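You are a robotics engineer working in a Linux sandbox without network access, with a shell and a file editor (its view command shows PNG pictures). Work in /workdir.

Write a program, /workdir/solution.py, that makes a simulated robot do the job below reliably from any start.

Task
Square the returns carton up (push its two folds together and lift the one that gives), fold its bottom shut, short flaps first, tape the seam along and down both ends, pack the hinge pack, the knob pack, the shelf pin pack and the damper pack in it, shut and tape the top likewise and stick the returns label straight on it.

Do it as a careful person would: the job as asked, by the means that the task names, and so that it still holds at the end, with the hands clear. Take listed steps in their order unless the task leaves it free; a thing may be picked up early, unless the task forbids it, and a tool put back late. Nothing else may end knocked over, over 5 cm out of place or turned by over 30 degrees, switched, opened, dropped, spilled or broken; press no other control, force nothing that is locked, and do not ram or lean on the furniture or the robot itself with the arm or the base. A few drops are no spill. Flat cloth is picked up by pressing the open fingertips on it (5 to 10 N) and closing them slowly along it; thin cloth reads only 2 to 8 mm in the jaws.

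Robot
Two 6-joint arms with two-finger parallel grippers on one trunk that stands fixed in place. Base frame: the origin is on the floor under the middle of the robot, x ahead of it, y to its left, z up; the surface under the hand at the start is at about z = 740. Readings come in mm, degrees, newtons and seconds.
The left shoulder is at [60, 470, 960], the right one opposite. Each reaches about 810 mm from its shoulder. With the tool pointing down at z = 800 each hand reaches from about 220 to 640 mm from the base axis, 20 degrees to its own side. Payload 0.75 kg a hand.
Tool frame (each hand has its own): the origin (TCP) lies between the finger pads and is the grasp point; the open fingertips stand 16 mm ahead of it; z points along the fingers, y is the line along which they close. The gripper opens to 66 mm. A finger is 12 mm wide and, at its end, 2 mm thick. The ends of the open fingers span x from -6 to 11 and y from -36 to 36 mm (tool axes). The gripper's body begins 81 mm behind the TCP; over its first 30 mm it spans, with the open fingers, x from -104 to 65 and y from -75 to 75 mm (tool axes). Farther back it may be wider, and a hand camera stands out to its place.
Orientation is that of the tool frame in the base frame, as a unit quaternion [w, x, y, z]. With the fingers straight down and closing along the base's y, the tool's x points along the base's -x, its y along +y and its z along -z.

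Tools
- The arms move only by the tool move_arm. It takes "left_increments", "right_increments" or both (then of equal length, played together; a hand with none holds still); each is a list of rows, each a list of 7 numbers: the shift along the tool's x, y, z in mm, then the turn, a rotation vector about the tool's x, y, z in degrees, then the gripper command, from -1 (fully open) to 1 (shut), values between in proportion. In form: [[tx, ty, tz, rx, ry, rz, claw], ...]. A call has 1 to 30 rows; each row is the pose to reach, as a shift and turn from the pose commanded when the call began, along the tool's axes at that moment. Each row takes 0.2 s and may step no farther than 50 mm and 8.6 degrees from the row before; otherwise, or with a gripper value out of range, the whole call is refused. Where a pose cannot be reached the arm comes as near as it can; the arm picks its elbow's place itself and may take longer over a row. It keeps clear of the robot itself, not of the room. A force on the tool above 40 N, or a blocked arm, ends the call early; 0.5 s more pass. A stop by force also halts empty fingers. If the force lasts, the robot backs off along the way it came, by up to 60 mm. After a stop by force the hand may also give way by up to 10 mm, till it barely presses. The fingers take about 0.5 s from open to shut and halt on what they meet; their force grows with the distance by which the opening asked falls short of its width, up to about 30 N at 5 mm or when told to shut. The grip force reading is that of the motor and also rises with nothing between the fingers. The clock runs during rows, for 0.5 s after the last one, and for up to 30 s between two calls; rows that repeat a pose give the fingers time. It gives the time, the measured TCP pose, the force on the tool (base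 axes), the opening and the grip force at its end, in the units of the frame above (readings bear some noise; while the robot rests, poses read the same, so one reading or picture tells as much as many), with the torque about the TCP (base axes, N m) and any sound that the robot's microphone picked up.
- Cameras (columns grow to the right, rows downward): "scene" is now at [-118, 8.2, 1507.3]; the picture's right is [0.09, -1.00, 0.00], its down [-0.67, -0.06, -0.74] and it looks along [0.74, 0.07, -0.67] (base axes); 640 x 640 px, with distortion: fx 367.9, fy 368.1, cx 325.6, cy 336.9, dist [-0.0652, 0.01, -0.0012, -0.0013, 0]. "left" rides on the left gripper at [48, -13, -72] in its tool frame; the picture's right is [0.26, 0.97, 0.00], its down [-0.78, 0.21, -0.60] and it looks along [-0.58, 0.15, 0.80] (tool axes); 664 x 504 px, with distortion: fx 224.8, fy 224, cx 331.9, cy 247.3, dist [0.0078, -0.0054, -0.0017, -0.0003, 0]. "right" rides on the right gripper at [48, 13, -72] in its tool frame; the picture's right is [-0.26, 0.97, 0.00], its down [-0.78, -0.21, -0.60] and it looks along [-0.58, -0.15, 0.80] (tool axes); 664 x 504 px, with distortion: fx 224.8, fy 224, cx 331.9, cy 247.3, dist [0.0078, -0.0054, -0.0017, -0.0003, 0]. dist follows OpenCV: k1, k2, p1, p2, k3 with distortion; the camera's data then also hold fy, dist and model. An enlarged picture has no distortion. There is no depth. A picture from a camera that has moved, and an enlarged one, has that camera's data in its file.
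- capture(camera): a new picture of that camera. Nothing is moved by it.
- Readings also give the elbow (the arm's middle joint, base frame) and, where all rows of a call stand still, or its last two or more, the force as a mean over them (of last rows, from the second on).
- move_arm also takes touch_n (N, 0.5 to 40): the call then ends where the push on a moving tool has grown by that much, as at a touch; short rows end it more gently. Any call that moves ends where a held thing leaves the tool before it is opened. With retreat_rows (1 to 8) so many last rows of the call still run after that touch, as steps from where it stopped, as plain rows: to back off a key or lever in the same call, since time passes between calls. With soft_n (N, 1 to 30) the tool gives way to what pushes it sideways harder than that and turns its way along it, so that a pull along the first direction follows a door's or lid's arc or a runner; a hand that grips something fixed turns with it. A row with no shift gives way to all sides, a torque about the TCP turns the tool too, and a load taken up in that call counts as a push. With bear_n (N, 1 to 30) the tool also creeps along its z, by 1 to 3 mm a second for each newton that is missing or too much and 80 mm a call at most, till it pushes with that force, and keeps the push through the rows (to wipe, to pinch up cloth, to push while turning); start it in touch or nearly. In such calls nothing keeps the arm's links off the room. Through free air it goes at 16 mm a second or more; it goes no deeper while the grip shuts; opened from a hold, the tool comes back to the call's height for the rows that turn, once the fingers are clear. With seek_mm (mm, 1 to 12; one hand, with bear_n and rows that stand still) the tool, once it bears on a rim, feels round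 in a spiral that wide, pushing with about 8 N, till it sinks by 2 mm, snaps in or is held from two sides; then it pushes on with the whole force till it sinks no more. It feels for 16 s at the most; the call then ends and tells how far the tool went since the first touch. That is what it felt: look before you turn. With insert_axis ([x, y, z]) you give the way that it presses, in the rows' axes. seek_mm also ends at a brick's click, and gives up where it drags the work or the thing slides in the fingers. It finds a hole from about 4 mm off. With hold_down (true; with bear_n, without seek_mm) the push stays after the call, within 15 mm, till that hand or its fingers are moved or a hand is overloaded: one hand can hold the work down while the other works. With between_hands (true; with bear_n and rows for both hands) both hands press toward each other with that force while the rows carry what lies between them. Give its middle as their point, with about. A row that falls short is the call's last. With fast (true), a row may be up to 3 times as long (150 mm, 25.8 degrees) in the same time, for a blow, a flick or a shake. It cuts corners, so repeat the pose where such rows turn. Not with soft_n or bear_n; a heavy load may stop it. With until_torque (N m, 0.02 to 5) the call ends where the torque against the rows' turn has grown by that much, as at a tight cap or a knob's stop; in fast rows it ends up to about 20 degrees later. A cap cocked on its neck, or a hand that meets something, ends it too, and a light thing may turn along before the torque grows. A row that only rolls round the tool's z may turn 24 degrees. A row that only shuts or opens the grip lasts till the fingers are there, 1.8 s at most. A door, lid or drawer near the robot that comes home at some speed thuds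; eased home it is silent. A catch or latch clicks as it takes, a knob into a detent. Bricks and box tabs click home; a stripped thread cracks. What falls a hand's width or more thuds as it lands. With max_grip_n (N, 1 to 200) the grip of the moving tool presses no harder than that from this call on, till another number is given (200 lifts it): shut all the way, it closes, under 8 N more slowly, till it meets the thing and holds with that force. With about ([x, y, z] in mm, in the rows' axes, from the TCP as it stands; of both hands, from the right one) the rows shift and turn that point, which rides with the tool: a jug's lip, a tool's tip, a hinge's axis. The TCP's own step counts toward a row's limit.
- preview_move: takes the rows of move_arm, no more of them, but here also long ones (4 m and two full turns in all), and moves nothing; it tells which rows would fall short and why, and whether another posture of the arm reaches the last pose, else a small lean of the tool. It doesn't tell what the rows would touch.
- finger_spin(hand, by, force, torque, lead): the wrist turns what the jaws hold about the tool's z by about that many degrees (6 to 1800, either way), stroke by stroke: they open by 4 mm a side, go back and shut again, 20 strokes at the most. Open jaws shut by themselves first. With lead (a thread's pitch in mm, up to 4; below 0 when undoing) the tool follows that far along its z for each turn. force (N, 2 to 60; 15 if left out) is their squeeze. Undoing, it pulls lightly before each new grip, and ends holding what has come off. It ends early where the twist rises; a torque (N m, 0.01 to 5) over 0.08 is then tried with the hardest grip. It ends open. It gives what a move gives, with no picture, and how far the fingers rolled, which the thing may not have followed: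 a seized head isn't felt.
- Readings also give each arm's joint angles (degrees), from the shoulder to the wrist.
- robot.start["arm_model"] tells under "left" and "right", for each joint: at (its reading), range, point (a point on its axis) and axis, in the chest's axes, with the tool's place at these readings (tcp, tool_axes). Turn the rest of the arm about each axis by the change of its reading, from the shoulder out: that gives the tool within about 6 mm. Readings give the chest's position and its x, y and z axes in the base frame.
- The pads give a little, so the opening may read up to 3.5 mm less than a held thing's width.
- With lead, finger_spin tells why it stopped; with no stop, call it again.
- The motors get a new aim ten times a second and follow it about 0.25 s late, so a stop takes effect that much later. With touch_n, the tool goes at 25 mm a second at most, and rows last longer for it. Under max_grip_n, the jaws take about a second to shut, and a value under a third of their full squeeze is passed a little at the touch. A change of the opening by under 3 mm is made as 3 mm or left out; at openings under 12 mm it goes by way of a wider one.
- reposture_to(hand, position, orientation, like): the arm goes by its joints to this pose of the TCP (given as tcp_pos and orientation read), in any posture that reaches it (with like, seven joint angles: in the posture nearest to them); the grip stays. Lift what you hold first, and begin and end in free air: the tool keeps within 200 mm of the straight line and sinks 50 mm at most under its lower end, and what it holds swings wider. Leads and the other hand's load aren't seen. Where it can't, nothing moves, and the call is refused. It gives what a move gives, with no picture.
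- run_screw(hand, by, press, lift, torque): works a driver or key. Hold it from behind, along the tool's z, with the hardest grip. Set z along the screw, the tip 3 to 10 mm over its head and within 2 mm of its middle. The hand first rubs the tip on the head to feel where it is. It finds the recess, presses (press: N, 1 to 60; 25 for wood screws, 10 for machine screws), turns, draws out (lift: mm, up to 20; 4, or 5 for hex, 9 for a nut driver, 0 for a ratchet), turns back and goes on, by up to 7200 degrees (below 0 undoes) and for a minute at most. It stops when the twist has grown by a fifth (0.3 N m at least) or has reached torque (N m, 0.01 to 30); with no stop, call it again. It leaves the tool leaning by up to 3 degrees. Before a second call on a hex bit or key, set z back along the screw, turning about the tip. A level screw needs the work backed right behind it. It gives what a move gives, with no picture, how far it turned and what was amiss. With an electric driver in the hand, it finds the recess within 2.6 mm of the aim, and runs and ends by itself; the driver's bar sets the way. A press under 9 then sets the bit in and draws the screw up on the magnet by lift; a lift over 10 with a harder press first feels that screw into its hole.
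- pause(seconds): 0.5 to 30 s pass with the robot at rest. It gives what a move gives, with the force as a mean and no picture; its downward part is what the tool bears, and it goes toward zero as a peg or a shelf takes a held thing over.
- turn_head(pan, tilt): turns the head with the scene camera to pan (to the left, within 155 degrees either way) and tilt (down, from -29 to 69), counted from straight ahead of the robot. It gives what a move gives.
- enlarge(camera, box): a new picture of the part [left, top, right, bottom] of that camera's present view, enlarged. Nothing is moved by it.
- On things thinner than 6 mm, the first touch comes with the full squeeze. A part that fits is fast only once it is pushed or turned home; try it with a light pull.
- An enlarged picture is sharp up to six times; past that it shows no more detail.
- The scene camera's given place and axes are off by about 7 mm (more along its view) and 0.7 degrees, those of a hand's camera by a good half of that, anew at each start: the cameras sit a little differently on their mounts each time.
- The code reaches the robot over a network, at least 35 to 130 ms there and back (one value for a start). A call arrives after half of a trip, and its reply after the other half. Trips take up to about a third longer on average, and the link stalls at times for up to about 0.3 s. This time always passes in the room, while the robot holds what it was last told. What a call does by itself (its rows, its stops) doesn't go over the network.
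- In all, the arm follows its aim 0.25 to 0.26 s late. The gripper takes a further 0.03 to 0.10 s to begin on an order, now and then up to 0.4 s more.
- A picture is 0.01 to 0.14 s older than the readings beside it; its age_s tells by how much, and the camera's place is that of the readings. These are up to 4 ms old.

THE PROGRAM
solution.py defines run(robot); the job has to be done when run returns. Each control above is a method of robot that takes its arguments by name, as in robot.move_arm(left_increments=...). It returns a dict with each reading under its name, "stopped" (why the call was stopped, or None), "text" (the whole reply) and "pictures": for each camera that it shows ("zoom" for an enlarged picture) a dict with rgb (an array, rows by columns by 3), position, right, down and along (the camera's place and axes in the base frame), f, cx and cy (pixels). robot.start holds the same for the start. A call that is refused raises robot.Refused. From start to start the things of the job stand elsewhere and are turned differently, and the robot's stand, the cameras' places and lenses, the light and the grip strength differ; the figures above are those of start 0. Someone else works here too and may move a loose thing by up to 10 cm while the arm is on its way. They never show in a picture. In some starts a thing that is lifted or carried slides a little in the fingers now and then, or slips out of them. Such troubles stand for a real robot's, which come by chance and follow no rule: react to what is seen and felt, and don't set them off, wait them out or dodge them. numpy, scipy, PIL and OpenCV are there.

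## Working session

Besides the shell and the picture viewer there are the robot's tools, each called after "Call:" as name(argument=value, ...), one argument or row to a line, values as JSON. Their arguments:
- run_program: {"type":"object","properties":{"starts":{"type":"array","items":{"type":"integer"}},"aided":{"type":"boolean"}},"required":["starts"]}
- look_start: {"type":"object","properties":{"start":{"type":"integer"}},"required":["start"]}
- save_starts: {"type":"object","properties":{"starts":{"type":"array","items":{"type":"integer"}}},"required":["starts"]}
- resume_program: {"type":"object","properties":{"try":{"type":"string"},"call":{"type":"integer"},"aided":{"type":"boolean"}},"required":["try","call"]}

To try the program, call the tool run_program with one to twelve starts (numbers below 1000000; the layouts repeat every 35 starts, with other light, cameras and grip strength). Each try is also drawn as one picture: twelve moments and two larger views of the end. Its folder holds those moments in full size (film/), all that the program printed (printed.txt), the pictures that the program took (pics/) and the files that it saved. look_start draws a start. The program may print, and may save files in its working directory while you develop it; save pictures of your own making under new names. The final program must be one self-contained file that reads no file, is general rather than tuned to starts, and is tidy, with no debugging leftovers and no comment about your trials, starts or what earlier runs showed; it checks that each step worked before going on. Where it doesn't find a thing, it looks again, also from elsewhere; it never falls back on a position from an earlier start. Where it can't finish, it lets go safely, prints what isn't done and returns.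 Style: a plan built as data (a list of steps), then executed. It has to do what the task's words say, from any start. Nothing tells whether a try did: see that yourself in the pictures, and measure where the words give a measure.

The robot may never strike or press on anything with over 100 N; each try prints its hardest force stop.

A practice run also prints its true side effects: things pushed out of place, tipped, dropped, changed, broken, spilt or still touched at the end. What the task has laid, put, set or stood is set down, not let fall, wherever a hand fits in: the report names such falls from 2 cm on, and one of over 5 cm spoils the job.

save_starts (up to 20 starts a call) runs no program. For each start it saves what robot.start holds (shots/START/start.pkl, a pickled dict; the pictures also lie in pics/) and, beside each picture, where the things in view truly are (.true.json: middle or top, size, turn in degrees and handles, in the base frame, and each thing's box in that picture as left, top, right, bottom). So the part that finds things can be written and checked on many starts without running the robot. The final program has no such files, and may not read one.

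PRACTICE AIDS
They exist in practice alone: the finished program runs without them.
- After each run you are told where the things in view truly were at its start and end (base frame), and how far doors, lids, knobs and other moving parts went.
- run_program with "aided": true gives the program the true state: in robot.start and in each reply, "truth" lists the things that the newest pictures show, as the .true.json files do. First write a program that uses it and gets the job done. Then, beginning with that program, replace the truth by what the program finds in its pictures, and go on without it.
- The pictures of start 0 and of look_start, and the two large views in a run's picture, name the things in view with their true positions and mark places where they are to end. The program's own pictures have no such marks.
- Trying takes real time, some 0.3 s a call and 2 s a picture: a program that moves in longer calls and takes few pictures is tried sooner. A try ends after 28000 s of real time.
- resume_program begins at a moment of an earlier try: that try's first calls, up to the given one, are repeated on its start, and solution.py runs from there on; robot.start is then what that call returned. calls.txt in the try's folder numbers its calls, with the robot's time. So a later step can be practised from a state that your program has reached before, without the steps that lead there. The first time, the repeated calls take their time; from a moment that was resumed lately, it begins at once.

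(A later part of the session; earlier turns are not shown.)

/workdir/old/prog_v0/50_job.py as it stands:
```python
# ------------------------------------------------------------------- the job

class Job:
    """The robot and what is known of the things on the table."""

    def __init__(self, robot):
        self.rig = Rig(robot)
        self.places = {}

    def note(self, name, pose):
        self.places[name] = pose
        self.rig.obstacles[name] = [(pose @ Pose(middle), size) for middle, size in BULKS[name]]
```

```bash
cd /workdir && cat prog/40_rig.py prog/50_job.py
```

```text
# ----------------------------------------------------------------- the robot

class Rig:
    """Moves the two arms through true poses and takes pictures with true camera poses."""

    def __init__(self, robot):
        self.robot = robot
        self.arms = {hand: Arm(hand) for hand in HANDS}
        self.left, self.right = self.arms["left"], self.arms["right"]
        self.obstacles = dict(FURNITURE)
        self.head_error = np.zeros(6)
        self.overview = None  # the last whole view of the scene camera
        self.last_view = None
        self.reserve = 10  # how far planned work keeps the joints from their stops
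        self.heard = ""  # the sounds since this was last emptied
        self.chance = np.random.default_rng(0)
        self.read(robot.start)
        for arm in self.arms.values():
            arm.goal = arm.aim = arm.joints

    def call(self, control, **arguments):
        reply = getattr(self.robot, control)(**arguments)
        self.read(reply)
        self.heard += str(reply.get("heard", ""))
        return reply

    def read(self, reply):
        if "left_tcp_pos" not in reply:
            return
        self.readings = {key: value for key, value in reply.items() if key != "pictures"}
        for hand, arm in self.arms.items():
            rough = np.delete(reply[hand + "_joint angles"], 2)
            rotation = Rotation.from_quat(np.roll(reply[hand + "_orientation"], -1))
            told = Pose(reply[hand + "_tcp_pos"], rotation.as_matrix())
            finer = [q for q in arm.nominal_postures(told) if np.abs(q - rough).max() < .5]
            arm.joints = (finer[0] + rough) / 2 if finer else rough

    def width(self, hand):
        return self.readings[hand + "_gripper_width"]

    # Moving

    def relax(self, hand):
        """Aims an arm at where it is, so that it presses on nothing and its aim is known exactly."""
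        arm = self.arms[hand]
        arm.goal, arm.effort, arm.drift = arm.joints, np.zeros(6), np.zeros(6)
        arm.aim = arm.joints - arm.lag(arm.joints, arm.drift)
        pose = arm.nominal(arm.aim)
        try:
            self.call("reposture_to", hand=hand, position=pose.p.tolist(), like=np.insert(arm.aim, 2, 0).tolist(),
                      orientation=np.roll(Rotation.from_matrix(pose.R).as_quat(), 1).tolist())
        except self.robot.Refused:
            arm.aim = arm.joints

    def play(self, rows, opening=None, **options):
        """Sends rows of motor aims to the arms, whose fingers go evenly to `opening` meanwhile.

        Raises Trouble if the robot stops short.
        """
        arguments = {}
        for hand, aims in rows.items():
            arm = self.arms[hand]
            steps = [arm.nominal(arm.aim).inverse @ arm.nominal(aim) for aim in aims]
            widths = np.linspace(arm.opening, arm.opening if opening is None else opening, len(aims) + 1)[1:]
            arm.opening = widths[-1]
            arguments[hand + "_increments"] = [np.r_[step.p, turn_of(step.R), 1 - 2 * width / OPEN].tolist()
                                               for step, width in zip(steps, widths)]
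        reply = self.call("move_arm", **arguments, **options)
        reason = reply["stopped"] or next((key for key in reply if "out of reach" in key), None)
        for hand, aims in rows.items():
            self.arms[hand].aim = aims[-1]
        if reason:
            for hand in HANDS:
                self.relax(hand)
            raise Trouble(f"a move ended early ({reason})")

    def move(self, speed=150, dwell=0, opening=None, **paths):
        """Takes one or both hands through waypoints, in step with each other.

        A waypoint is a Pose or a Press, reached on a straight line, or a posture, reached by the joints.
        """
        paths = {hand: path if isinstance(path, list) else [path] for hand, path in paths.items()}
        states = {hand: [np.r_[self.arms[hand].goal, self.arms[hand].effort]] for hand in paths}
        for k in range(max(map(len, paths.values()))):
            legs = {hand: self.leg(self.arms[hand], states[hand][-1], path[min(k, len(path) - 1)])
                    for hand, path in paths.items()}
            shares = np.linspace(0, 1, max(map(len, legs.values())))[1:]
            for hand, leg in legs.items():
                states[hand] += list(resample(leg, np.linspace(0, 1, len(leg)), shares))
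        states = {hand: np.array(way) for hand, way in states.items()}
        clock = np.r_[0, np.cumsum(np.max([self.rows_for(self.arms[hand], way, speed)
                                           for hand, way in states.items()], axis=0))]
        calls = int(clock[-1] / (26 - dwell)) + 1
        for k in range(calls):
            times = clock[-1] / calls * (k + eased(clock[-1] / calls))
            rows = {hand: [self.aim_for(self.arms[hand], state) for state in resample(way, clock, times)]
                    for hand, way in states.items()}
            self.play({hand: aims + aims[-1:] * dwell * (k == calls - 1) for hand, aims in rows.items()}, opening)

    @staticmethod
    def leg(arm, state, waypoint):
        """Postures and pressing torques, side by side, from a state to a waypoint."""
        if isinstance(waypoint, np.ndarray):
            way = np.linspace(state[:6], waypoint, int(np.abs(waypoint - state[:6]).max() / 2) + 2)
        else:
            way = arm.track(state[:6], [waypoint])
        effort = arm.torques(way[-1], waypoint.force, waypoint.at) if isinstance(waypoint, Press) else np.zeros(6)
        return np.hstack([way, np.linspace(state[6:], effort, len(way))])

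    @staticmethod
    def rows_for(arm, states, speed):
        """How many rows of 0.2 s each step between states is to take."""
        aims = states[:, :6] + states[:, 6:] / STIFFNESS
        places, _, links = arm.chain(aims)
        turned = norm(turn_of(links[-1][:-1].transpose(0, 2, 1) @ links[-1][1:]))
        return np.max([norm(np.diff(places[-1], axis=0)) / min(speed / 5, 32), turned / min(speed / 12, 6.2),
                       np.abs(np.diff(aims, axis=0)).max(1) / 12], axis=0) + 1e-6

    @staticmethod
    def aim_for(arm, state):
        """The motor aim that brings the joints to a state against weight and friction."""
        arm.drift = np.clip(arm.drift + np.clip((state[:6] - arm.goal) / .15, -1.2, 1.2), -1, 1)
        arm.goal, arm.effort = state[:6], state[6:]
        aim = arm.goal - arm.lag(arm.goal, arm.drift) + arm.effort / STIFFNESS
        return np.clip(aim, LIMITS[:, 0] + .5, LIMITS[:, 1] - .5)

    def grip(self, force=200, **openings):
        """Sets the opening of one or both hands."""
        if all((self.arms[hand].opening, self.arms[hand].squeeze) == (openings[hand], force) for hand in openings):
            return
        for hand, opening in openings.items():
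            self.arms[hand].opening, self.arms[hand].squeeze = opening, force
        self.play({hand: [self.arms[hand].aim] * 3 for hand in openings}, max_grip_n=force)

    # Keeping clear

    def clearance(self, hand, postures, ignore=(), opening=None, carried=None):
        """For each posture, the least distance of the arm from the obstacles and from the other arm."""
        centres, radii = self.arms[hand].balls(postures, opening, carried)
        gaps = [box_distance(box, centres) for name, boxes in self.obstacles.items() if name not in ignore
                for box in boxes]
        for other in self.arms.values():
            if other.name != hand and other.name not in ignore:
                others, other_radii = other.balls(other.goal)
                gaps.append((norm(centres[:, :, None] - others[0]) - other_radii).min(-1) - 10)
        return (np.min(gaps, axis=0) - radii).min(-1)

    def way_is_clear(self, hand, corners, margin=28):
        """Whether a way through postures keeps a margin, or near its ends as much as they have."""
        way = np.vstack([np.linspace(a, b, int(np.abs(b - a).max() / 3) + 2) for a, b in zip(corners, corners[1:])])
        centres = self.arms[hand].balls(way)[0]
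        gone = np.r_[0, np.cumsum(norm(np.diff(centres, axis=0)).max(1))]
        gaps = self.clearance(hand, way)
        needed = np.minimum(gaps[0] - 2 + .1 * gone, gaps[-1] - 2 + .1 * (gone[-1] - gone))
        return np.all(gaps > np.minimum(needed, margin))

    def route(self, hand, end):
        """Postures that lead an arm clear of everything to the posture `end`."""
        arm = self.arms[hand]

        def raised(q, height, back):
            pose = arm.pose_at(q)
            above = arm.postures(pose + height * (Z - back * pose.R[:, 2]))
            near = [p for p in above if np.abs(p - q).max() < 70]
            return near[0] if near else np.clip(q - vec(0, height / 8, 0, 0, 0, 0), *(LIMITS + (4, -4)).T)

        start = arm.goal
        vias = [[]] + [[raised(start, height, first), raised(end, height, last)]
                       for height, first, last in product((50, 100, 170, 250), (0, .4), (0, .4))]
        for spread in np.repeat((10, 20, 30, 45), 100):
            pair = [q + spread * self.chance.normal((-.4, -.6, 0, 0, 0, 0), (.8, .7, .7, 1, 1, 1))
                    for q in (start, end)]
            vias.append([np.clip(q, *(LIMITS + (4, -4)).T) for q in pair])
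        for via in vias:
            if self.way_is_clear(hand, [start, *via, end]):
                return [*via, end]
        raise Unreachable(f"the {hand} arm has no clear way to {arm.pose_at(end).p.round()}")

    def posture_for(self, hand, poses):
        """A posture at the first pose from which the arm can go on through the others."""
        arm = self.arms[hand]
        for q in sorted(arm.postures(poses[0]), key=lambda q: abs(q[3]) + .3 * np.abs(q - arm.goal).max()):
            try:
                arm.track(q, poses[1:])
                return q
            except Unreachable:
                continue
        raise Unreachable(f"the {hand} hand cannot work at {poses[-1].p.round()}")

    def room_for(self, hand, poses, ignore=(), opening=None, carried=None):
        """The least distance from the obstacles of a hand that follows these poses; very low if it cannot."""
        arm = self.arms[hand]
        if not all(arm.postures(pose, self.reserve) for pose in poses[::-1]):
            return -np.inf
        try:
            way = arm.track(self.posture_for(hand, poses), poses[1:])
        except Unreachable:
            return -np.inf
        if len(way) > 1 and np.abs(way[:, 4]).min() < 7:  # the wrist would be straight, where it spins
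            return -np.inf
        return self.clearance(hand, way, HANDS + tuple(ignore), opening, carried).min()

    def travel(self, hand, goal, then=(), opening=None):
        """Takes a hand through free air to a posture, or to a pose from which it can follow `then`."""
        arm = self.arms[hand]
        end = goal if isinstance(goal, np.ndarray) else self.posture_for(hand, [goal, *then])
        other = self.arms[other_hand(hand)]
        if not other.effort.any() and self.clearance(hand, end, ignore=self.obstacles)[0] < 10:
            self.move(speed=200, **{other.name: self.route(other.name, REST)})
        if np.abs(end - arm.goal).max() > .05 or opening not in (None, arm.opening):
            self.move(speed=200, opening=opening, **{hand: self.route(hand, end)})

    # Looking

    def look(self, camera="scene", at=None, span=500):
        """A new view; with `at`, of the scene camera enlarged to show `span` mm around that place."""
        if at is None:
            view = View(self.call("capture", camera=camera)["pictures"][camera])
        else:
            whole = self.overview
            size = len(whole.value)
            half = min(span / 2 * whole.lens[0, 0] / (whole.pose.inverse @ at)[2], size / 2)
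            middle = np.clip(whole.pixels(at), half, size - half)
            box = [int(edge) for edge in np.r_[middle - half, middle + half]]
            view = View(self.call("enlarge", camera=camera, box=box)["pictures"]["zoom"], whole.balance)
        if camera == "scene":
            view.pose = view.told.nudged(self.head_error)
            self.overview = view if at is None else self.overview
        elif self.arms[camera].camera:
            view.pose = self.arms[camera].pose @ self.arms[camera].camera
        self.last_view = view
        return view


def resample(rows, times, new_times):
    return np.column_stack([np.interp(new_times, times, column) for column in np.transpose(rows)])


def eased(rows):
    """Shares of a way that takes this many rows at full speed, with a gentle start and stop."""
    speeds = np.r_[.5, np.ones(int(np.ceil(max(rows - 1.3, 0)))), .55, .25]
    return np.cumsum(speeds) / speeds.sum()
# ------------------------------------------------------------ knowing things

TABLE_PARTS = [(vec(430, 130, TABLE), 760), (vec(430, -380, TABLE), 900)]  # middle, span
OUTLOOKS = {  # postures from which a hand's camera sees the table, with the joints well apart
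    "left": [(68, 1, 126, -100, 17, -79), (59, 6, 91, -4, 60, -129), (29, 37, 71, 52, 76, -127),
             (-6, -6, 146, 64, 73, -140), (12, -6, 140, 76, 44, -69), (-15, -28, 141, 73, 77, 149)],
    "right": [(-40, -28, 124, 53, 80, 140), (6, 16, 94, 25, 77, -14), (-41, -9, 130, 43, 91, -119),
              (65, 7, 80, -18, 92, -123), (41, -30, 158, -74, 24, -15), (34, 24, 75, -5, 97, -13)],
}


class Job:
    """The robot and what is known of the things on the table."""

    def __init__(self, robot):
        self.rig = Rig(robot)
        self.carton = None
        self.places = {}  # the poses of the other things
        self.held = {}  # for a hand: the thing in it, and the tool's pose in that thing's frame
        self.parked = set()  # the packs that have been put aside
        self.packed = {}  # the poses of the packs in the carton, in its frame
        self.pile_heights = {}  # how high each of them is
        self.label_goal = None  # where the label goes, and the poses that press it on
        self.gun_home = None  # where the tape gun was first taken from
        self.spots = {}  # where the carton is worked on
        self.again = False  # whether the present step has been tried before

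    def note(self, name, pose):
        self.places[name] = pose
        self.rig.obstacles[name] = [(pose @ Pose(middle), size) for middle, size in BULKS[name]]
        return pose

    def note_carton(self, carton):
        self.carton, self.rig.obstacles["carton"] = carton, carton.plates
        for name, pose in self.packed.items():
            self.note(name, carton.pose @ pose)
        return carton

    def note_held(self, hand, name, hold):
        arm, (weight, middle, balls) = self.rig.arms[hand], LOADS[name]
        self.held[hand] = name, hold
        arm.load, arm.carried = (weight, hold.inverse @ middle), np.c_[hold.inverse @ balls[:, :3], balls[:, 3]]
        if name != "label":
            self.rig.obstacles.pop(name, None)

    def note_empty(self, hand):
        self.held.pop(hand, None)
        self.rig.arms[hand].load, self.rig.arms[hand].carried = None, NOTHING

    def views(self, near, span):
        """Views, made as they are asked for: of a place, with the arms out of the way, and from the hands."""
        rig = self.rig
        yield rig.look(at=near, span=span)
        for hand in HANDS:
            rig.travel(hand, REST)
        for middle, width in [(near, 1.3 * span)] + TABLE_PARTS:
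            yield rig.look(at=middle, span=width)
        for hand in sorted(set(HANDS) - set(self.held)):
            for posture in OUTLOOKS[hand]:
                rig.travel(hand, vec(*posture))
                yield rig.look(hand)
            rig.travel(hand, REST)

    def find(self, name, *views):
        """Finds a thing in the given views, or else in new ones; a doubtful sight counts only in the later ones."""
        near = self.places[name] @ BULKS[name][0][0] if name in self.places else TABLE_PARTS[0][0]
        for k, view in enumerate(chain(views, self.views(near, 520))):
            pose = find_on_table(view, **LOOKS[name], last=self.places.get(name), sure=.8 - .025 * k)
            if pose:
                return self.note(name, pose)
        raise Trouble(f"the {name} is nowhere to be seen")

    def see_carton(self, *guesses, views=(), hands=()):
        """Finds the carton, which is expected to be much like one of the guesses; the hands' cameras can help."""
        guesses = guesses or (self.carton,)
        for view in chain(views, self.views(guesses[0].pose.p, 640)):
            def score(carton):
                return view.agreement(carton.shape, "brown")

            best = max((guess.fitted([view]) for guess in guesses), key=score)
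            if score(best) < .92:
                elsewhere = filter(None, (guess.sought(view) for guess in guesses))
                best = max([best] + [guess.fitted([view]) for guess in elsewhere], key=score)
            if score(best) > .85:
                return self.note_carton(best.fitted([view, *map(self.rig.look, hands)]))
        raise Trouble("the carton is not to be seen as it should be")

    def check_carton(self):
        """Makes sure that the carton is still where it was last seen."""
        if self.rig.look(at=self.carton.pose.p, span=640).agreement(self.carton.shape, "brown") < .75:
            raise Trouble("the carton has been moved")


def survey(job):
    """Finds all things, and with them what the arms' readings and the cameras' places are off by."""
    rig = job.rig
    for hand in HANDS:
        rig.relax(hand)
    rig.move(speed=250, opening=OPEN, left=REST, right=REST)
    rig.call("turn_head", pan=-10, tilt=52)
    rig.obstacles["leaflet"] = leaflet_in(rig.look())

    def find_all():
        views = [rig.look(at=middle, span=span) for middle, span in TABLE_PARTS]
        carton = job.see_carton(job.carton or Carton(Pose(TABLE_PARTS[1][0], LYING), FLAT), views=views[::-1])
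        return views, [carton.pose] + [job.find(name, *views[::1 if name != "tape gun" else -1]) for name in LOOKS]

    before, shots = find_all()[1], []
    for hand, arm in rig.arms.items():
        for posture in OUTLOOKS[hand]:
            rig.travel(hand, vec(*posture))
            shots.append((rig.look(hand), arm, arm.joints))
        rig.travel(hand, REST)
    views, after = find_all()
    if max(apart(one, other, 180) for one, other in zip(before, after)) > 12:
        raise Trouble("something was moved while the hands were looking")
    calibrate(job, views, shots)
    choose_spots(job)


def choose_spots(job):
    """Lays out the work so that both hands reach it and it keeps off the label feeder and the tape gun."""
    def room(x, y):
        rim = [(dx, dy) for dx in range(0, 166, 15) for dy in range(0, 127, 14)]
        left = np.array([(x + dx, y + dy, LABEL_LEVEL) for dx, dy in rim + [(48, 245)]])  # the carton and the left hand
        right = np.array([(x + dx, y - 320, GUN_LEVEL) for dx in range(-140, 141, 20)])
        gap = min(gap_to(job.rig.obstacles["label"], left), gap_to(job.rig.obstacles["tape gun"], right))
        return min(gap, 25) + x / 20 - abs(y + 150) / 40

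    ahead = min((job.places["label"] @ LABEL_SHAPE[0])[:, 0].min() - 108, 385)
    turning = max(((x, y) for x in (385, 370, 355) for y in range(-110, x - 556, -10)), key=lambda spot: room(*spot))
    for name, (x, y, yaw) in dict(bench=(ahead, (ahead - 450) / 2, -90), turning=(*turning, -90),
                                  taping=(max(ahead + 15, 370), -138, -36)).items():
        job.spots[name] = Pose((x, y, 0), turn(yaw * Z))


def leaflet_in(view):
    """A box that covers the leaflet, which stands behind the work."""
    for front in range(620, 900, 10):
        if view.shows("white", [(front, y, TABLE) for y in range(-650, -150, 10)]).mean() > .2:
            return [(Pose((front + 105, -300, TABLE + 150)), (200, 760, 300))]
    return []


def calibrate(job, views, shots):
    """Fits the errors of the scene camera, the arms and their cameras, so that all pictures show the same things."""
    rig = job.rig
    marks = {name: (job.places[name], LOOKS[name]["shape"], LOOKS[name]["colour"]) for name in [*PACKS, "tape gun"]}
    marks["carton"] = job.carton.pose, moved(job.carton.pose.inverse, job.carton.shape), "card"
    mounts = {arm.name: arm.nominal(joints).inverse @ view.told for view, arm, joints in shots}

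    def split(x):
        return x[:6], dict(zip(HANDS, x[6:42].reshape(2, 18))), dict(zip(marks, x[42:].reshape(-1, 3)))

    def sights(x):
        head, errors, slides = split(x)
        shapes = [(moved(pose.slid(slides[name]), shape), colour) for name, (pose, shape, colour) in marks.items()]
        seen = []
        for view in views:
            view.pose = view.told.nudged(head)
            seen += [(view, *mark) for mark in shapes]
        for view, arm, joints in shots:
            tool = arm.pose_at(joints, errors[arm.name][:12])
            view.pose = tool @ mounts[arm.name].nudged(errors[arm.name][12:])
            seen += [(view, *mark) for mark in shapes] + [(view, moved(tool, [FINGER, FINGER * (1, -1, 1)]), "dark")]
        return seen

    arm_spread = np.r_[.6, .6, .6, 2.5, 1.5, 1.5, 3, 3, 2, .25, .25, .4, 3.5, 3.5, 3.5, .4, .4, .4]
    spread = np.r_[5, 5, 9, .6, .6, .6, arm_spread, arm_spread, np.tile((25, 25, 5), len(marks))]
    x, edges, _ = fit_outlines(sights, spread, (30, 16, 8, 4, 3))
    if edges < 600:
        raise Trouble("the hands' pictures do not fit those of the scene camera")
    rig.head_error, errors, slides = split(x)
    for hand, arm in rig.arms.items():
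        arm.error, arm.camera = errors[hand][:12], mounts[hand].nudged(errors[hand][12:])
    sights(x)
    job.see_carton(job.carton.but(pose=job.carton.pose.slid(slides["carton"])), views=views[::-1])
    for name in LOOKS:
        job.find(name, *views[::1 if name != "tape gun" else -1])
```

```bash
cd /workdir && cat prog/60_carry.py
```

```text
# ------------------------------------------------------------ carrying packs

ENDS = {"left": -1, "right": 1}  # the end of the carton at which each hand works
PILES = {  # for each pack: where it goes along the carton, and the pack under it
    "hinge pack": (-46, None), "knob pack": (55, None),
    "shelf pin pack": (-40, "hinge pack"), "damper pack": (53, "knob pack"),
}
PACK_GRIP = 15
RAIL_ROOM = np.array([(x, y, -98, 23) for x in (-16, 16) for y in (-55, 55)])  # kept free around the jaws' rail


def both(rig, way, **options):
    """Moves both hands at once; way(end) gives the waypoints for the hand at that end."""
    rig.move(**{hand: way(end) for hand, end in ENDS.items()}, **options)


def take_stations(job, way):
    """Brings each hand through free air to the first of its waypoints at the carton."""
    for hand, end in ENDS.items():
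        first, *rest = way(end)
        job.rig.travel(hand, first, rest)
    job.check_carton()


def leaning(degrees):
    """A tool that points down and by so much toward +x, with its housing on the upper side."""
    return turn(-degrees * Y) @ np.diag([-1., 1, -1])


def in_order(cost, *choices):
    """All combinations of the choices, the cheapest first."""
    return sorted(product(*choices), key=lambda choice: cost(*choice))


def pack_opening(name):
    """How far the fingers open to take or leave a pack."""
    return min(PACKS[name][1][1] + 16, OPEN)


def feel_level(rig, hand, pose):
    """By how much the fingertips are higher than in this pose when they rest on what is under them."""
    for depth in (2.5, 5, 7.5, 10):
        rig.move(speed=60, dwell=1, **{hand: pose - depth * Z})
        height = (rig.arms[hand].pose @ TIP - pose @ TIP)[2]
        if height > 1.8 - depth:
            return height
    raise Trouble(f"the {hand} hand feels nothing under it")


def drag(rig, opening, force, height=50, **ways):
    """Slides a thing over the table under the fingertips of one or both hands; each goes from one pose to another."""
    for hand in sorted(set(HANDS) - set(ways)):
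        rig.travel(hand, REST)
    slides, exits = {}, {}
    for hand, (touch, end) in ways.items():
        rig.travel(hand, touch + height * Z, [touch, end], opening=opening)
        rig.move(**{hand: touch + 10 * Z})
        level = feel_level(rig, hand, touch) * Z
        pull = force * (.4 * (end.p - touch.p) / max(norm(end.p - touch.p), 20) - Z)
        slides[hand] = [Press(touch + level, -force * Z), Press(end + level, pull)]
        exits[hand] = [end + level, end + (height + 10) * Z]
    rig.move(speed=70, **slides)
    rig.move(speed=100, **exits)


class Lift:
    """A way for a hand to take a pack: the tool's pose in the pack's frame, and the pose it comes from."""

    def __init__(self, job, hand, name, hold, above):
        self.job, self.hand, self.name, self.hold, self.above = job, hand, name, hold, above

    def room(self, poses):
        balls = LOADS[self.name][2]
        return self.job.rig.room_for(self.hand, poses, [self.name], pack_opening(self.name),
                                     np.c_[self.hold.inverse @ balls[:, :3], balls[:, 3]])


def lifts(job, hand, name):
    """The ways for a hand to take a pack, the plainest first."""
    place, size = job.places[name], PACKS[name][1]
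    for flip, lean, offset, slant in in_order(
            lambda flip, lean, offset, slant: abs(lean - 5) + 1.5 * abs(offset) + 9 * slant,
            (0, 180), (-30, -15, 0, 8, 16, 24, 32, 42), (0, -10, 10, -20, 20), (0, 1)):
        hold = placing(3 * X, (offset, 0, size[2] / 2 - 7), turn(flip * Z) @ leaning(lean))
        grasp = place @ hold
        lift = Lift(job, hand, name, hold, grasp + 25 * Z - 60 * grasp.R[:, 2] if slant else grasp + 60 * Z)
        if (job.rig.room_for(hand, [lift.above, grasp], [name], pack_opening(name), RAIL_ROOM) > 3
                and lift.room([grasp + 5 * Z, lift.above]) > 3):
            yield lift


def plan_carry(job, hand, name, goals, height, tilts=(0,)):
    """The plainest way for a hand to take a pack and set it down, from a height, on one of the goals."""
    for lift in lifts(job, hand, name):
        for goal in (goal.slid((0, 0, flip)) for goal in goals for flip in (0, 180)):
            down = goal @ lift.hold
            for over in (down.swung(-tilt * X, goal.p) + (height + tilt) * Z for tilt in tilts):
                if lift.room([over, down + 30 * Z, down + 8 * Z]) > 6:
                    return lift, goal, over
    return None


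def carry(job, lift, goal, over):
    """Takes a pack and sets it down; gives its height, as it may lie on its side."""
    rig, hand, name, hold = job.rig, lift.hand, lift.name, lift.hold
    arm, before, sides = rig.arms[hand], job.places[name], PACKS[name][1][1:]
    rig.travel(other_hand(hand), REST)
    rig.travel(hand, lift.above, [before @ hold], opening=pack_opening(name))
    now = job.find(name, rig.look(hand))
    if apart(before, now, 180) > 16 or apart(arm.target, lift.above) > 1:
        raise Trouble(f"the {name} has been moved")
    rig.move(speed=90, dwell=1, **{hand: before @ hold + (now.p - before.p)})
    rig.grip(PACK_GRIP, **{hand: 0})
    width = rig.width(hand)
    if np.abs(sides - width).min() > 6:
        raise Trouble(f"the fingers have missed the {name}")
    job.note_held(hand, name, hold)
    rig.move(speed=100, **{hand: [arm.target + 8 * Z, lift.above]})
    rig.travel(hand, over, [goal @ hold + 30 * Z, goal @ hold])
    if rig.width(hand) < width - 12:
        raise Trouble(f"the {name} has slipped out")
    set_down(job, hand, goal)
    return max(sides, key=lambda side: abs(side - width))


def set_down(job, hand, goal):
    """Lowers the held pack on to its goal, lets go and rises again."""
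    rig, (name, hold) = job.rig, job.held[hand]
    over, down = rig.arms[hand].target, goal @ hold
    rig.move(speed=110, dwell=1, **{hand: [down + 30 * Z, down + 2 * Z]})
    job.note_empty(hand)
    rig.grip(**{hand: pack_opening(name)})
    job.note(name, goal)
    rig.move(**{hand: [down + 30 * Z, over]})


def footprint(name, pose):
    """Points all over a pack that lies in this pose."""
    return pose @ LOADS[name][2][:, :3]


def work_area(job):
    """The room that the carton and the low parts of the hands will need."""
    return [(job.spots["bench"] + TABLE * Z, (290, 225, 200)), (job.spots["taping"] + TABLE * Z, (310, 240, 200)),
            (job.spots["turning"] @ Pose((100, 0, TABLE)), (560, 380, 200))]


def others_than(job, name):
    """The boxes of everything on and beside the table but this thing."""
    return [box for key, boxes in job.rig.obstacles.items() if key not in (name, "table", *job.packed) for box in boxes]


def free_places(job, name, xs, ys, yaws, area=()):
    """Poses for a pack that are well clear of all else, and outside an area."""
    others = others_than(job, name)
    places = (Pose((x, y, TABLE + PACKS[name][1][2] / 2), turn(yaw * Z)) for y, x, yaw in product(ys, xs, yaws))
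    return [pose for pose in places
            if gap_to(area, footprint(name, pose)) > 6 and gap_to(others, footprint(name, pose)) > 17]


def plan_drag(job, name):
    """A way to slide a pack that cannot be gripped toward the left arm: the hand, and its first and last pose."""
    rig, place, others = job.rig, job.places[name], others_than(job, name)
    outline, top = footprint(name, place), place.p + (PACKS[name][1][2] / 2 + 3) * Z

    def touching(hand, aside, lean, shift=0 * X):
        heading = angle_of(*(top - rig.arms[hand].shoulder)[:2]) + aside
        return placing(TIP, top + shift, turn(heading * Z) @ leaning(lean))

    touches = [(hand, aside, lean) for aside, hand, lean in product((0, 35, -35), HANDS, (30, 40, 15, 0, 45, 50))
               if rig.room_for(hand, [touching(hand, aside, lean) + up * Z for up in (50, 0)], [name], 22) > 5]
    shifts = [length * vec(cos(way), sin(way), 0) for length in (35, 60, 120, 180, 240) for way in range(0, 360, 12)]
    toward = vec(390, 200) + job.again * rig.chance.normal(size=2) * 50

    def cost(shift):
        return norm((top + shift)[:2] - toward) + norm(shift) / 3 - 2 * min(gap_to(others, outline + shift), 45)

    for shift in sorted(shifts, key=cost)[:60]:
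        if gap_to(others, np.vstack([outline + shift * k / 8 for k in range(1, 9)])) < min(gap_to(others, outline), 8):
            continue
        for hand, aside, lean in touches:
            touch = touching(hand, aside, lean, -4 * unit(shift))
            end = touching(hand, aside, min(lean, 40), shift - 4 * unit(shift))
            if rig.room_for(hand, [touch + 50 * Z, touch, end, end + 60 * Z], [name], 22) > 5:
                return hand, touch, end
    return None


def park(job, names):
    """Carries one of these packs out of the work area, makes room for it there, or brings it nearer to the left arm."""
    ready = [name for name in names if next(lifts(job, "left", name), None)]
    neighbours = [name for name in PACKS if name not in (*names, *job.parked, *job.packed)
                  and (ready or gap_to(job.rig.obstacles[name], footprint(names[0], job.places[names[0]])) < 30)]
    for name in ready + neighbours:
        goals = free_places(job, name, range(295, 520, 15), range(305, 140, -15), (-90, -45, 0), work_area(job))
        way = plan_carry(job, "left", name, goals, 60)
        if way:
            carry(job, *way)
            job.parked.add(name)
            return job.find(name, job.rig.look("left"))
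    for name in names:
        goals = free_places(job, name, range(280, 420, 20), range(120, -1, -20), (20, 55, 90))
        way = plan_carry(job, "right", name, [goal for goal in goals if apart(goal, job.places[name], 1) > 50], 60)
        if way:
            carry(job, *way)
            return job.find(name, job.rig.look("right"))
        way = plan_drag(job, name)
        if way:
            hand, touch, end = way
            drag(job.rig, 22, 8, **{hand: (touch, end)})
            job.note(name, job.places[name] + (end @ TIP - touch @ TIP))
            return job.find(name, job.rig.look(hand))
    raise Unreachable(f"there is no way to move the {names[0]} aside")


def make_room(job):
    """Moves the packs that lie where the carton is to go, or where they could not be fetched from then."""
    for _ in range(4 * len(PACKS)):
        flat = job.carton
        job.note_carton(Carton(job.spots["bench"], lower=90))
        names = [name for name in PACKS if gap_to(work_area(job), footprint(name, job.places[name])) < 0
                 or name not in job.parked and not next(lifts(job, "left", name), None)]
        job.note_carton(flat)
        if not names:
            return
        park(job, sorted(names, key=lambda name: -job.places[name].p[1]))
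    raise Trouble("packs still lie in the way")


def is_in_carton(job, name):
    """Looks into the carton with the left hand's camera."""
    rig, pose = job.rig, job.carton.pose
    rig.travel("left", pose @ Pose((-10, 0, 195), leaning(35) @ turn(180 * Z)), opening=OPEN)
    view = rig.look("left")
    return view.mask(PACKS[name][0])[view.silhouette([pose @ block((0, 0, 0), (LENGTH, WIDTH, HEIGHT))])].sum() > 400


def pack(job, name):
    """Sets a pack down in the carton, on its floor or on another pack."""
    (along, under), height = PILES[name], PACKS[name][1][2]
    seat = Pose((along, 0, 5 - HEIGHT / 2 + job.pile_heights.get(under, 0) + height / 2))
    if not (job.again and is_in_carton(job, name)):
        for _ in range(3):
            carton = job.note_carton(job.see_carton().but(upper=0))  # its outline does not tell how the flaps lean
            way = plan_carry(job, "left", name, [carton.pose @ seat], 178 - seat.p[2], tilts=(0, 12, 24))
            if way:
                break
            park(job, [name])
        else:
            raise Unreachable(f"there is no way to put the {name} in the carton")
        height = carry(job, *way)
        if not is_in_carton(job, name):
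            raise Trouble(f"the {name} is not to be seen in the carton")
    job.packed[name], job.pile_heights[name] = seat, height
```

```bash
cd /workdir && cat prog/70_carton.py
```

```text
# ------------------------------------------------------- erecting the carton

NEAR, FAR = -1, 1  # the carton's long sides
FOLDS = np.array([(0, 0, 0, 0), (0, 50, 0, 50), (0, 86, 42, 86), (42, 86, 42, 86), (52, 89, 52, 89),
                  (90, 90, 90, 90)])  # the angles to which the flaps spring back after each stage of shutting them


def from_end(end, pitch, roll=0):
    """A tool that comes from one end of the carton, pointing down by `pitch`; with no roll its housing is below."""
    up = vec(-end * sin(pitch), 0, cos(pitch))
    return axes((-end * cos(pitch), 0, -sin(pitch)), x=up * cos(roll) - Y * sin(roll))


class Squaring:
    """Where the hands go to square a carton that lies on its front wall."""

    def __init__(self, carton):
        self.carton, self.along = carton, carton.pose.R[:, 0]
        fold = carton.pose.p - self.along * (LENGTH + WIDTH * cos(carton.corner)) / 2
        self.base = Pose((*fold[:2], TABLE), turn(carton.pose.yaw * Z))
        self.stop = self.base @ placing(TIP, -5 * X, leaning(23))  # the left hand at the fold that stays down

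    def lifter(self, corner):
        """The right hand at the fold that gives."""
        return self.base @ placing(TIP, (LENGTH + 8 + WIDTH * cos(corner), 0, WIDTH * sin(corner) - 4), axes(-Z, x=X))

    def backing(self, corner):
        """The left hand at the wall that has come up."""
        tip = self.base @ vec(51.4 * cos(corner) / sin(corner) - 6, 0, 55)
        return placing(TIP, tip, turn(min(self.base.yaw, -85) * Z) @ leaning(60))

    def push(self, corner):
        """The force that bends the four creases."""
        return self.along * min(16, 300 * (LENGTH + WIDTH * cos(corner)) / (LENGTH * WIDTH * sin(corner)))

    def opened(self, corner):
        shift = self.along * WIDTH / 2 * (cos(corner) - cos(self.carton.corner))
        return self.carton.but(pose=self.carton.pose + shift, corner=corner)

    def room(self, job):
        """How far the carton and the hands keep from all else."""
        rig, aside = job.rig, 20 * self.along
        return min(gap_to(others_than(job, "carton"), np.vstack(self.carton.shape)),
                   rig.room_for("left", [self.stop - aside + 45 * Z, self.stop - aside, self.stop + 2 * aside],
                                ["carton", "table"], 40),
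                   rig.room_for("left", [self.backing(62), self.backing(115)], ["carton"], 40),
                   rig.room_for("right", [self.lifter(FLAT) + aside, self.lifter(115)], ["carton", "table"], 50))


def see_lying_carton(job):
    return job.see_carton(*(job.carton.but(corner=corner) for corner in (FLAT, 30, 65, 90)))


def draw_near(job):
    """Slides and turns the flat carton to where both hands have room at its folds; the left hand helps if it can."""
    def touch(pose, along, lean=0, heading=0):
        tip = (*(pose @ (along * X))[:2], TABLE + 10 + along / 50 + lean / 12)
        return placing(TIP, tip, turn(heading * Z) @ leaning(lean))

    def suits_left(way):
        return job.rig.room_for("left", [way[0] + 50 * Z, *way, way[1] + 60 * Z], ["carton", "table"], 30) > 5

    flat = Carton(Pose(job.spots["turning"] @ (X * WIDTH / 2), LYING), FLAT)
    places = (flat.pose + (x, y, 0) for x, y in in_order(np.hypot, range(-48, 37, 12), range(-60, 37, 12)))
    goal = max(places, key=lambda place: min(Squaring(flat.but(pose=place)).room(job), 25))
    for _ in range(5):
        carton = see_lying_carton(job)
        flat, height = Squaring(carton).opened(FLAT), 45 + WIDTH * sin(carton.corner)
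        ends = flat.pose, goal
        askew = abs(ends[0].yaw - goal.yaw) > (11 if job.again else 6)
        if carton.corner > 45 or not askew and apart(*ends) < (50 if Squaring(flat).room(job) > 10 else 18):
            return
        lefts = ([touch(end, along, lean, -60) for end in ends]
                 for lean, along in product((40, 30, 20), (-140, -165, -185)))
        left = askew and next(filter(suits_left, lefts), None)
        if left:
            drag(job.rig, 30, 12, height, left=left, right=[touch(end, 140) for end in ends])
        else:
            along = 140 if askew and apart(*ends, 1) < 25 else 0
            drag(job.rig, OPEN, 14, height, right=[touch(end, along, heading=end.yaw + 90) + 3 * Z for end in ends])
    raise Trouble("the flat carton does not come along")


def square_up(job):
    """Pushes the two folds together, lifts the one that gives, and bends the walls a little past square."""
    if job.again:
        draw_near(job)
    rig, carton = job.rig, see_lying_carton(job)
    work = Squaring(carton)
    along, stop, lifter, backing, push = work.along, work.stop, work.lifter, work.backing, work.push
    first = min(max(carton.corner, FLAT), 62)
    beside = {"left": stop - 14 * along, "right": lifter(first) + 20 * along}
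    for hand, opening in (("left", 40), ("right", 50)):
        rig.travel(hand, beside[hand] + 45 * Z, [beside[hand]], opening=opening)
    if apart(job.see_carton().pose, carton.pose) > 12:
        raise Trouble("the carton has been moved")
    rig.move(speed=100, left=beside["left"] + 6 * Z, right=beside["right"] + 4 * Z)
    stop += (feel_level(rig, "left", beside["left"]) + 1) * Z
    level = feel_level(rig, "right", beside["right"] - 2 * Z) * Z if first < 5 else 0 * Z
    rig.move(speed=60, left=[stop - 14 * along, stop], right=[beside["right"] + level, lifter(first) + level])
    for corners, speed, dwell in (([first], 50, 2), ([4, 7, 12], 15, 0), ([18, 22, 26, 30, 35, 42, 50, 62], 50, 0)):
        corners = [max(corner, first) for corner in corners]
        rig.move(speed=speed, dwell=dwell, left=[Press(stop, .8 * push(corner)) for corner in corners],
                 right=[Press(lifter(corner) + level, -push(corner)) for corner in corners])
    rig.move(speed=80, left=stop - 10 * along + 5 * Z, right=lifter(62))
    if job.see_carton(work.opened(62), work.opened(FLAT)).corner < 40:
        raise Trouble("the fold has not come up")
    rig.move(opening=40 if work.base.yaw < -80 else 14, left=[backing(90), backing(62)])
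    corners = np.linspace(62, 112, 7)
    rig.move(speed=70, dwell=12, left=[Press(backing(corner), 1.4 * push(corner)) for corner in corners],
             right=[Press(lifter(corner), -1.4 * push(corner)) for corner in corners])
    corners = np.linspace(112, 90, 4)
    rig.move(speed=70, left=[backing(corner) - 6 * along for corner in corners],
             right=[lifter(corner) + 3 * along for corner in corners])
    if abs(job.see_carton(work.opened(90)).corner - 90) > 15:
        raise Trouble("the carton has not come square")


def swing_over(job, hands, poses, force):
    """Lifts the carton between the hands, takes it through the poses and sets it down on the bench."""
    rig = job.rig
    end = Pose((*job.spots["bench"].p[:2], poses[-1].p[2]), poses[-1].R)
    lifted = [pose + 15 * Z for pose in poses + [end + (poses[-1].p - end.p) * Y, end]]  # round the label feeder

    def clamp(pose, side):
        return Press(hands(pose, side), -side * force * pose.R[:, 0])

    both(rig, lambda side: [hands(poses[0], side), clamp(poses[0], side)], speed=60, dwell=2)
    both(rig, lambda side: [clamp(pose, side) for pose in lifted], speed=110)
    both(rig, lambda side: clamp(end, side), speed=40)
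    both(rig, lambda side: hands(end, side), speed=40)
    both(rig, lambda side: hands(end, side) + 55 * side * end.R[:, 0], speed=90)


def stand_up(job):
    """Clamps the squared carton by its end walls and stands it on its top flaps."""
    if not job.carton.lying:
        return
    if apart(job.rig.right.target, Squaring(job.carton).lifter(90)) > 60:  # it has been let go, and has sprung back
        draw_near(job)
        square_up(job)
    rig, start, spot = job.rig, job.carton.pose, job.spots["turning"]

    def hands(pose, end):
        return pose @ placing(TIP, (end * END, 34, 20), from_end(end, 0))

    poses = []
    for tilt in range(0, 91, 10):
        slid = start.slid(np.r_[(spot.p - start.p)[:2], spot.yaw - start.yaw] * min(tilt / 60, 1))
        height = TABLE + SIDE * cos(tilt) + (HEIGHT / 2 + FLAP) * sin(tilt)
        poses.append(Pose((*slid.p[:2], height), slid.R @ turn(-tilt * X)))
    rig.grip(right=0)
    rig.move(left=rig.left.target - 30 * start.R[:, 0] + 60 * Z)
    rig.travel("left", hands(start, -1) - 30 * start.R[:, 0], [hands(pose, -1) for pose in poses], opening=OPEN)
    rig.move(left=hands(start, -1) - 6 * start.R[:, 0],
             right=[start @ placing(TIP, (END + 2, 68, 12), axes((-1, -1, 0), x=Z)), hands(start, 1) + 34 * Z])
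    rig.move(speed=40, opening=OPEN, right=hands(start, 1))
    swing_over(job, hands, poses, 9)
    job.see_carton(Carton(job.spots["bench"], 82), hands=HANDS)


def turn_over(job):
    """Turns the carton upright: the left hand is the pivot, the right one rolls it."""
    if job.see_carton().lower:
        return
    rig, carton, start = job.rig, job.carton, job.carton.pose

    def hands(pose, end):
        R = pose.R @ from_end(1, 16 * pose.R[2, 2]) if end > 0 else start.R @ from_end(-1, 20, 180)
        return placing(TIP, pose @ vec(end * (END + 1), 0, -18), R)

    poses = [Pose((*start.p[:2], TABLE + SIDE * sin(tilt) + max((HEIGHT / 2 + FLAP) * cos(tilt), -TOP * cos(tilt))),
                  start.R @ turn(tilt * X)) for tilt in range(0, 181, 10)]
    rig.grip(left=0, right=OPEN)
    take_stations(job, lambda end: [hands(pose, end) for pose in [start + 40 * end * start.R[:, 0], *poses]])
    swing_over(job, hands, poses, 10)
    job.note_carton(Carton(job.spots["bench"], 180 - carton.corner, lower=90))
    job.see_carton(hands=HANDS)


def shove(job, spot):
    """Slides the carton to a spot, with the open fingers on two opposite corners."""
    rig = job.rig

    def at_corner(pose, end, gap=0, force=0):
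        out = end * vec(cos(25), -sin(25), 0)
        tip = end * vec(END - OPEN / 2 * sin(25), OPEN / 2 * cos(25) - SIDE, 0) + 33 * Z + (gap + 2) * out
        return Press(pose @ placing(TIP, tip, turn(-25 * Z) @ from_end(end, pitches[end], 180)),
                     -force * end * pose.R @ vec(cos(35), -sin(35), 0))

    def way(end):
        return [at_corner(start, end, 40), *(at_corner(pose, end) for pose in poses), at_corner(goal.pose, end, 50)]

    def room(hand, pitch):
        pitches[ENDS[hand]] = pitch
        return min(rig.room_for(hand, way(ENDS[hand]), ["carton", *job.packed], OPEN), 20)

    job.see_carton()
    for _ in range(3):
        start, goal, pitches = job.carton.pose, job.carton.but(pose=job.spots[spot]), {}
        poses = [start.toward(goal.pose, k / 6) for k in range(7)]
        for hand, end in ENDS.items():
            pitches[end] = max((25, 15, 35, 45, 55), key=lambda pitch: room(hand, pitch))
        rig.grip(left=OPEN, right=OPEN)
        take_stations(job, way)
        force = 6 if job.packed else 3
        both(rig, lambda end: at_corner(start, end, 0, force), speed=60)
        both(rig, lambda end: [at_corner(pose, end, 0, force) for pose in poses], speed=100)
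        both(rig, lambda end: at_corner(goal.pose, end, 50), speed=80)
        if apart(job.see_carton(goal, hands=HANDS).pose, goal.pose) < 25:
            return
    raise Trouble("the carton does not slide to where it should")


# --------------------------------------------------------------------- flaps

def on_flap(pose, out, fold, R, reach, gap, force):
    """Fingertips, with the rotation R, on the flap at the side `out` of the carton, when it is folded so far."""
    hinge = out * (LENGTH / 2, WIDTH / 2, 0) + Z * (HEIGHT / 2 - CARD * abs(out[0]))
    normal = out * cos(fold) + Z * sin(fold)
    tip = hinge + reach * (Z * cos(fold) - out * sin(fold)) + (CARD + gap) * normal
    return Press(pose @ placing(TIP, tip, R), -force * pose.R @ normal)


def on_long_flap(pose, end, fold, force=0, gap=0):
    """The shut fingers of the hand from that end, on the middle of its long flap."""
    R = turn(8 * (end > 0) * Z) @ from_end(end, 42, 180)
    return on_flap(pose @ Pose(6 * end * X), -end * Y, fold, R, 62, gap + 2.4, force)


def spread_long_flaps(job):
    """Bends both long flaps out a little: one that leans in bars the way of the short ones."""
    def inside(end, fold):
        return on_long_flap(job.carton.pose, end, fold, gap=-8)

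    job.rig.grip(left=0, right=0)
    take_stations(job, lambda end: [inside(end, 25) + 70 * Z, inside(end, -22)])
    both(job.rig, lambda end: [inside(end, fold) for fold in (25, 0, -22)], speed=70, dwell=4)
    both(job.rig, lambda end: [inside(end, 0), inside(end, 20), inside(end, 25) + 70 * Z], speed=70)
    job.see_carton()


def fold_short_flaps(job):
    """Pushes both short flaps in, half way first and then flat."""
    rig = job.rig

    def pushing(end, fold, force=0, gap=0):
        return on_flap(job.carton.pose, end * X, fold, from_end(end, min(fold, 72)), 48, gap, force)

    def push(folds, force, **options):
        both(rig, lambda end: [pushing(end, fold, force) for fold in folds], **options)
        if norm(rig.left.pose.p - rig.right.pose.p) > norm(rig.left.target.p - rig.right.target.p) + 25:
            raise Trouble("the short flaps do not give")

    start = job.see_carton().pose
    if job.again:
        spread_long_flaps(job)
    rig.grip(left=OPEN, right=OPEN)
    take_stations(job, lambda end: [pushing(end, 0, gap=35), pushing(end, 45), pushing(end, 95)])
    both(rig, lambda end: [pushing(end, 0), pushing(end, 5, 4)], speed=50, dwell=2)
    push((15, 25), 7, speed=70)
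    push((35, 45, 55, 65), 7, speed=70)
    both(rig, lambda end: [pushing(end, 45), pushing(end, 15)])
    if abs((start.inverse @ job.see_carton(job.carton.but(upper=vec(0, 30, 0, 30))).pose).p[0]) > 28:
        raise Trouble("one short flap does not give")
    both(rig, lambda end: pushing(end, 35), speed=80)
    push((50, 65, 80, 95), 5, speed=80, dwell=4)
    both(rig, lambda end: [pushing(end, fold) for fold in (80, 60, 40)] + [pushing(end, 30, gap=70)], speed=110)
    job.see_carton(job.carton.but(upper=FOLDS[1]), hands=HANDS)


def crease_long_flap(job, side):
    """Each hand holds its short flap down with one finger and rolls the other finger over the long flap."""
    rig, pose = job.rig, job.carton.pose

    def fork(end, along, height, roll=0, force=0, opening=OPEN):
        R = from_end(end, 31, roll * side)
        finger = TIP - end * side * Y * (opening / 2 + 1)
        return Press(pose @ placing(finger, (end * along, side * 33, HEIGHT / 2 + height), R), -force * Z, finger)

    def way_in(end):
        return [fork(end, 175, 45), fork(end, 135, 45), fork(end, 102, 30)]

    def way_out(end):
        return [fork(end, 92, 0, 60), fork(end, 135, 12, 60), fork(end, 175, 35, 60)]

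    def rolled(end, rolls, opening=OPEN):
        return [fork(end, 92, -roll / 40, roll, 12, opening) for roll in rolls]

    if job.again and job.carton.upper[1 + side] > 33:
        return
    rig.grip(10, left=OPEN, right=OPEN)
    take_stations(job, lambda end: way_in(end) + rolled(end, (0, 45, 90)))
    both(rig, way_in, speed=100)
    both(rig, lambda end: [fork(end, 95, 12, force=3), *rolled(end, [0])], speed=50)
    both(rig, lambda end: rolled(end, range(15, 91, 15)), speed=80)
    both(rig, lambda end: rolled(end, [90], 30), speed=12, opening=30)
    rig.call("pause", seconds=6)
    both(rig, lambda end: rolled(end, [90]), speed=15, opening=OPEN)
    both(rig, lambda end: rolled(end, (75, 60)) + way_out(end), speed=80)
    if job.see_carton(job.carton.but(upper=FOLDS[2 + (side == NEAR)]), job.carton, hands=HANDS).upper[1 + side] < 22:
        raise Trouble("the long flap still stands up")


def press_long_flaps(job):
    """Presses both long flaps shut, so that they stay low enough for one hand to hold."""
    rig, pose = job.rig, job.carton.pose
    pressing = partial(on_long_flap, pose)
    rig.grip(left=0, right=0)
    take_stations(job, lambda end: [pressing(end, 42, gap=15) + 50 * Z + 40 * end * pose.R[:, 0], pressing(end, 90)])
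    both(rig, lambda end: [pressing(end, 42, gap=25)])
    both(rig, lambda end: [pressing(end, 42, 1.5)] + [pressing(end, fold, 3.5) for fold in range(50, 91, 8)], speed=60)
    rig.call("pause", seconds=5)
    height = max((pose.inverse @ arm.pose @ TIP)[2] for arm in rig.arms.values())
    both(rig, lambda end: [pressing(end, fold) for fold in (75, 60, 45)]
         + [pressing(end, 40) + 40 * Z, pressing(end, 40) + 40 * Z + 130 * end * pose.R[:, 0]], speed=110)
    job.see_carton(job.carton.but(upper=FOLDS[4]), hands=HANDS)
    if height > TOP + 14:
        raise Trouble("the long flaps do not go flat")
```

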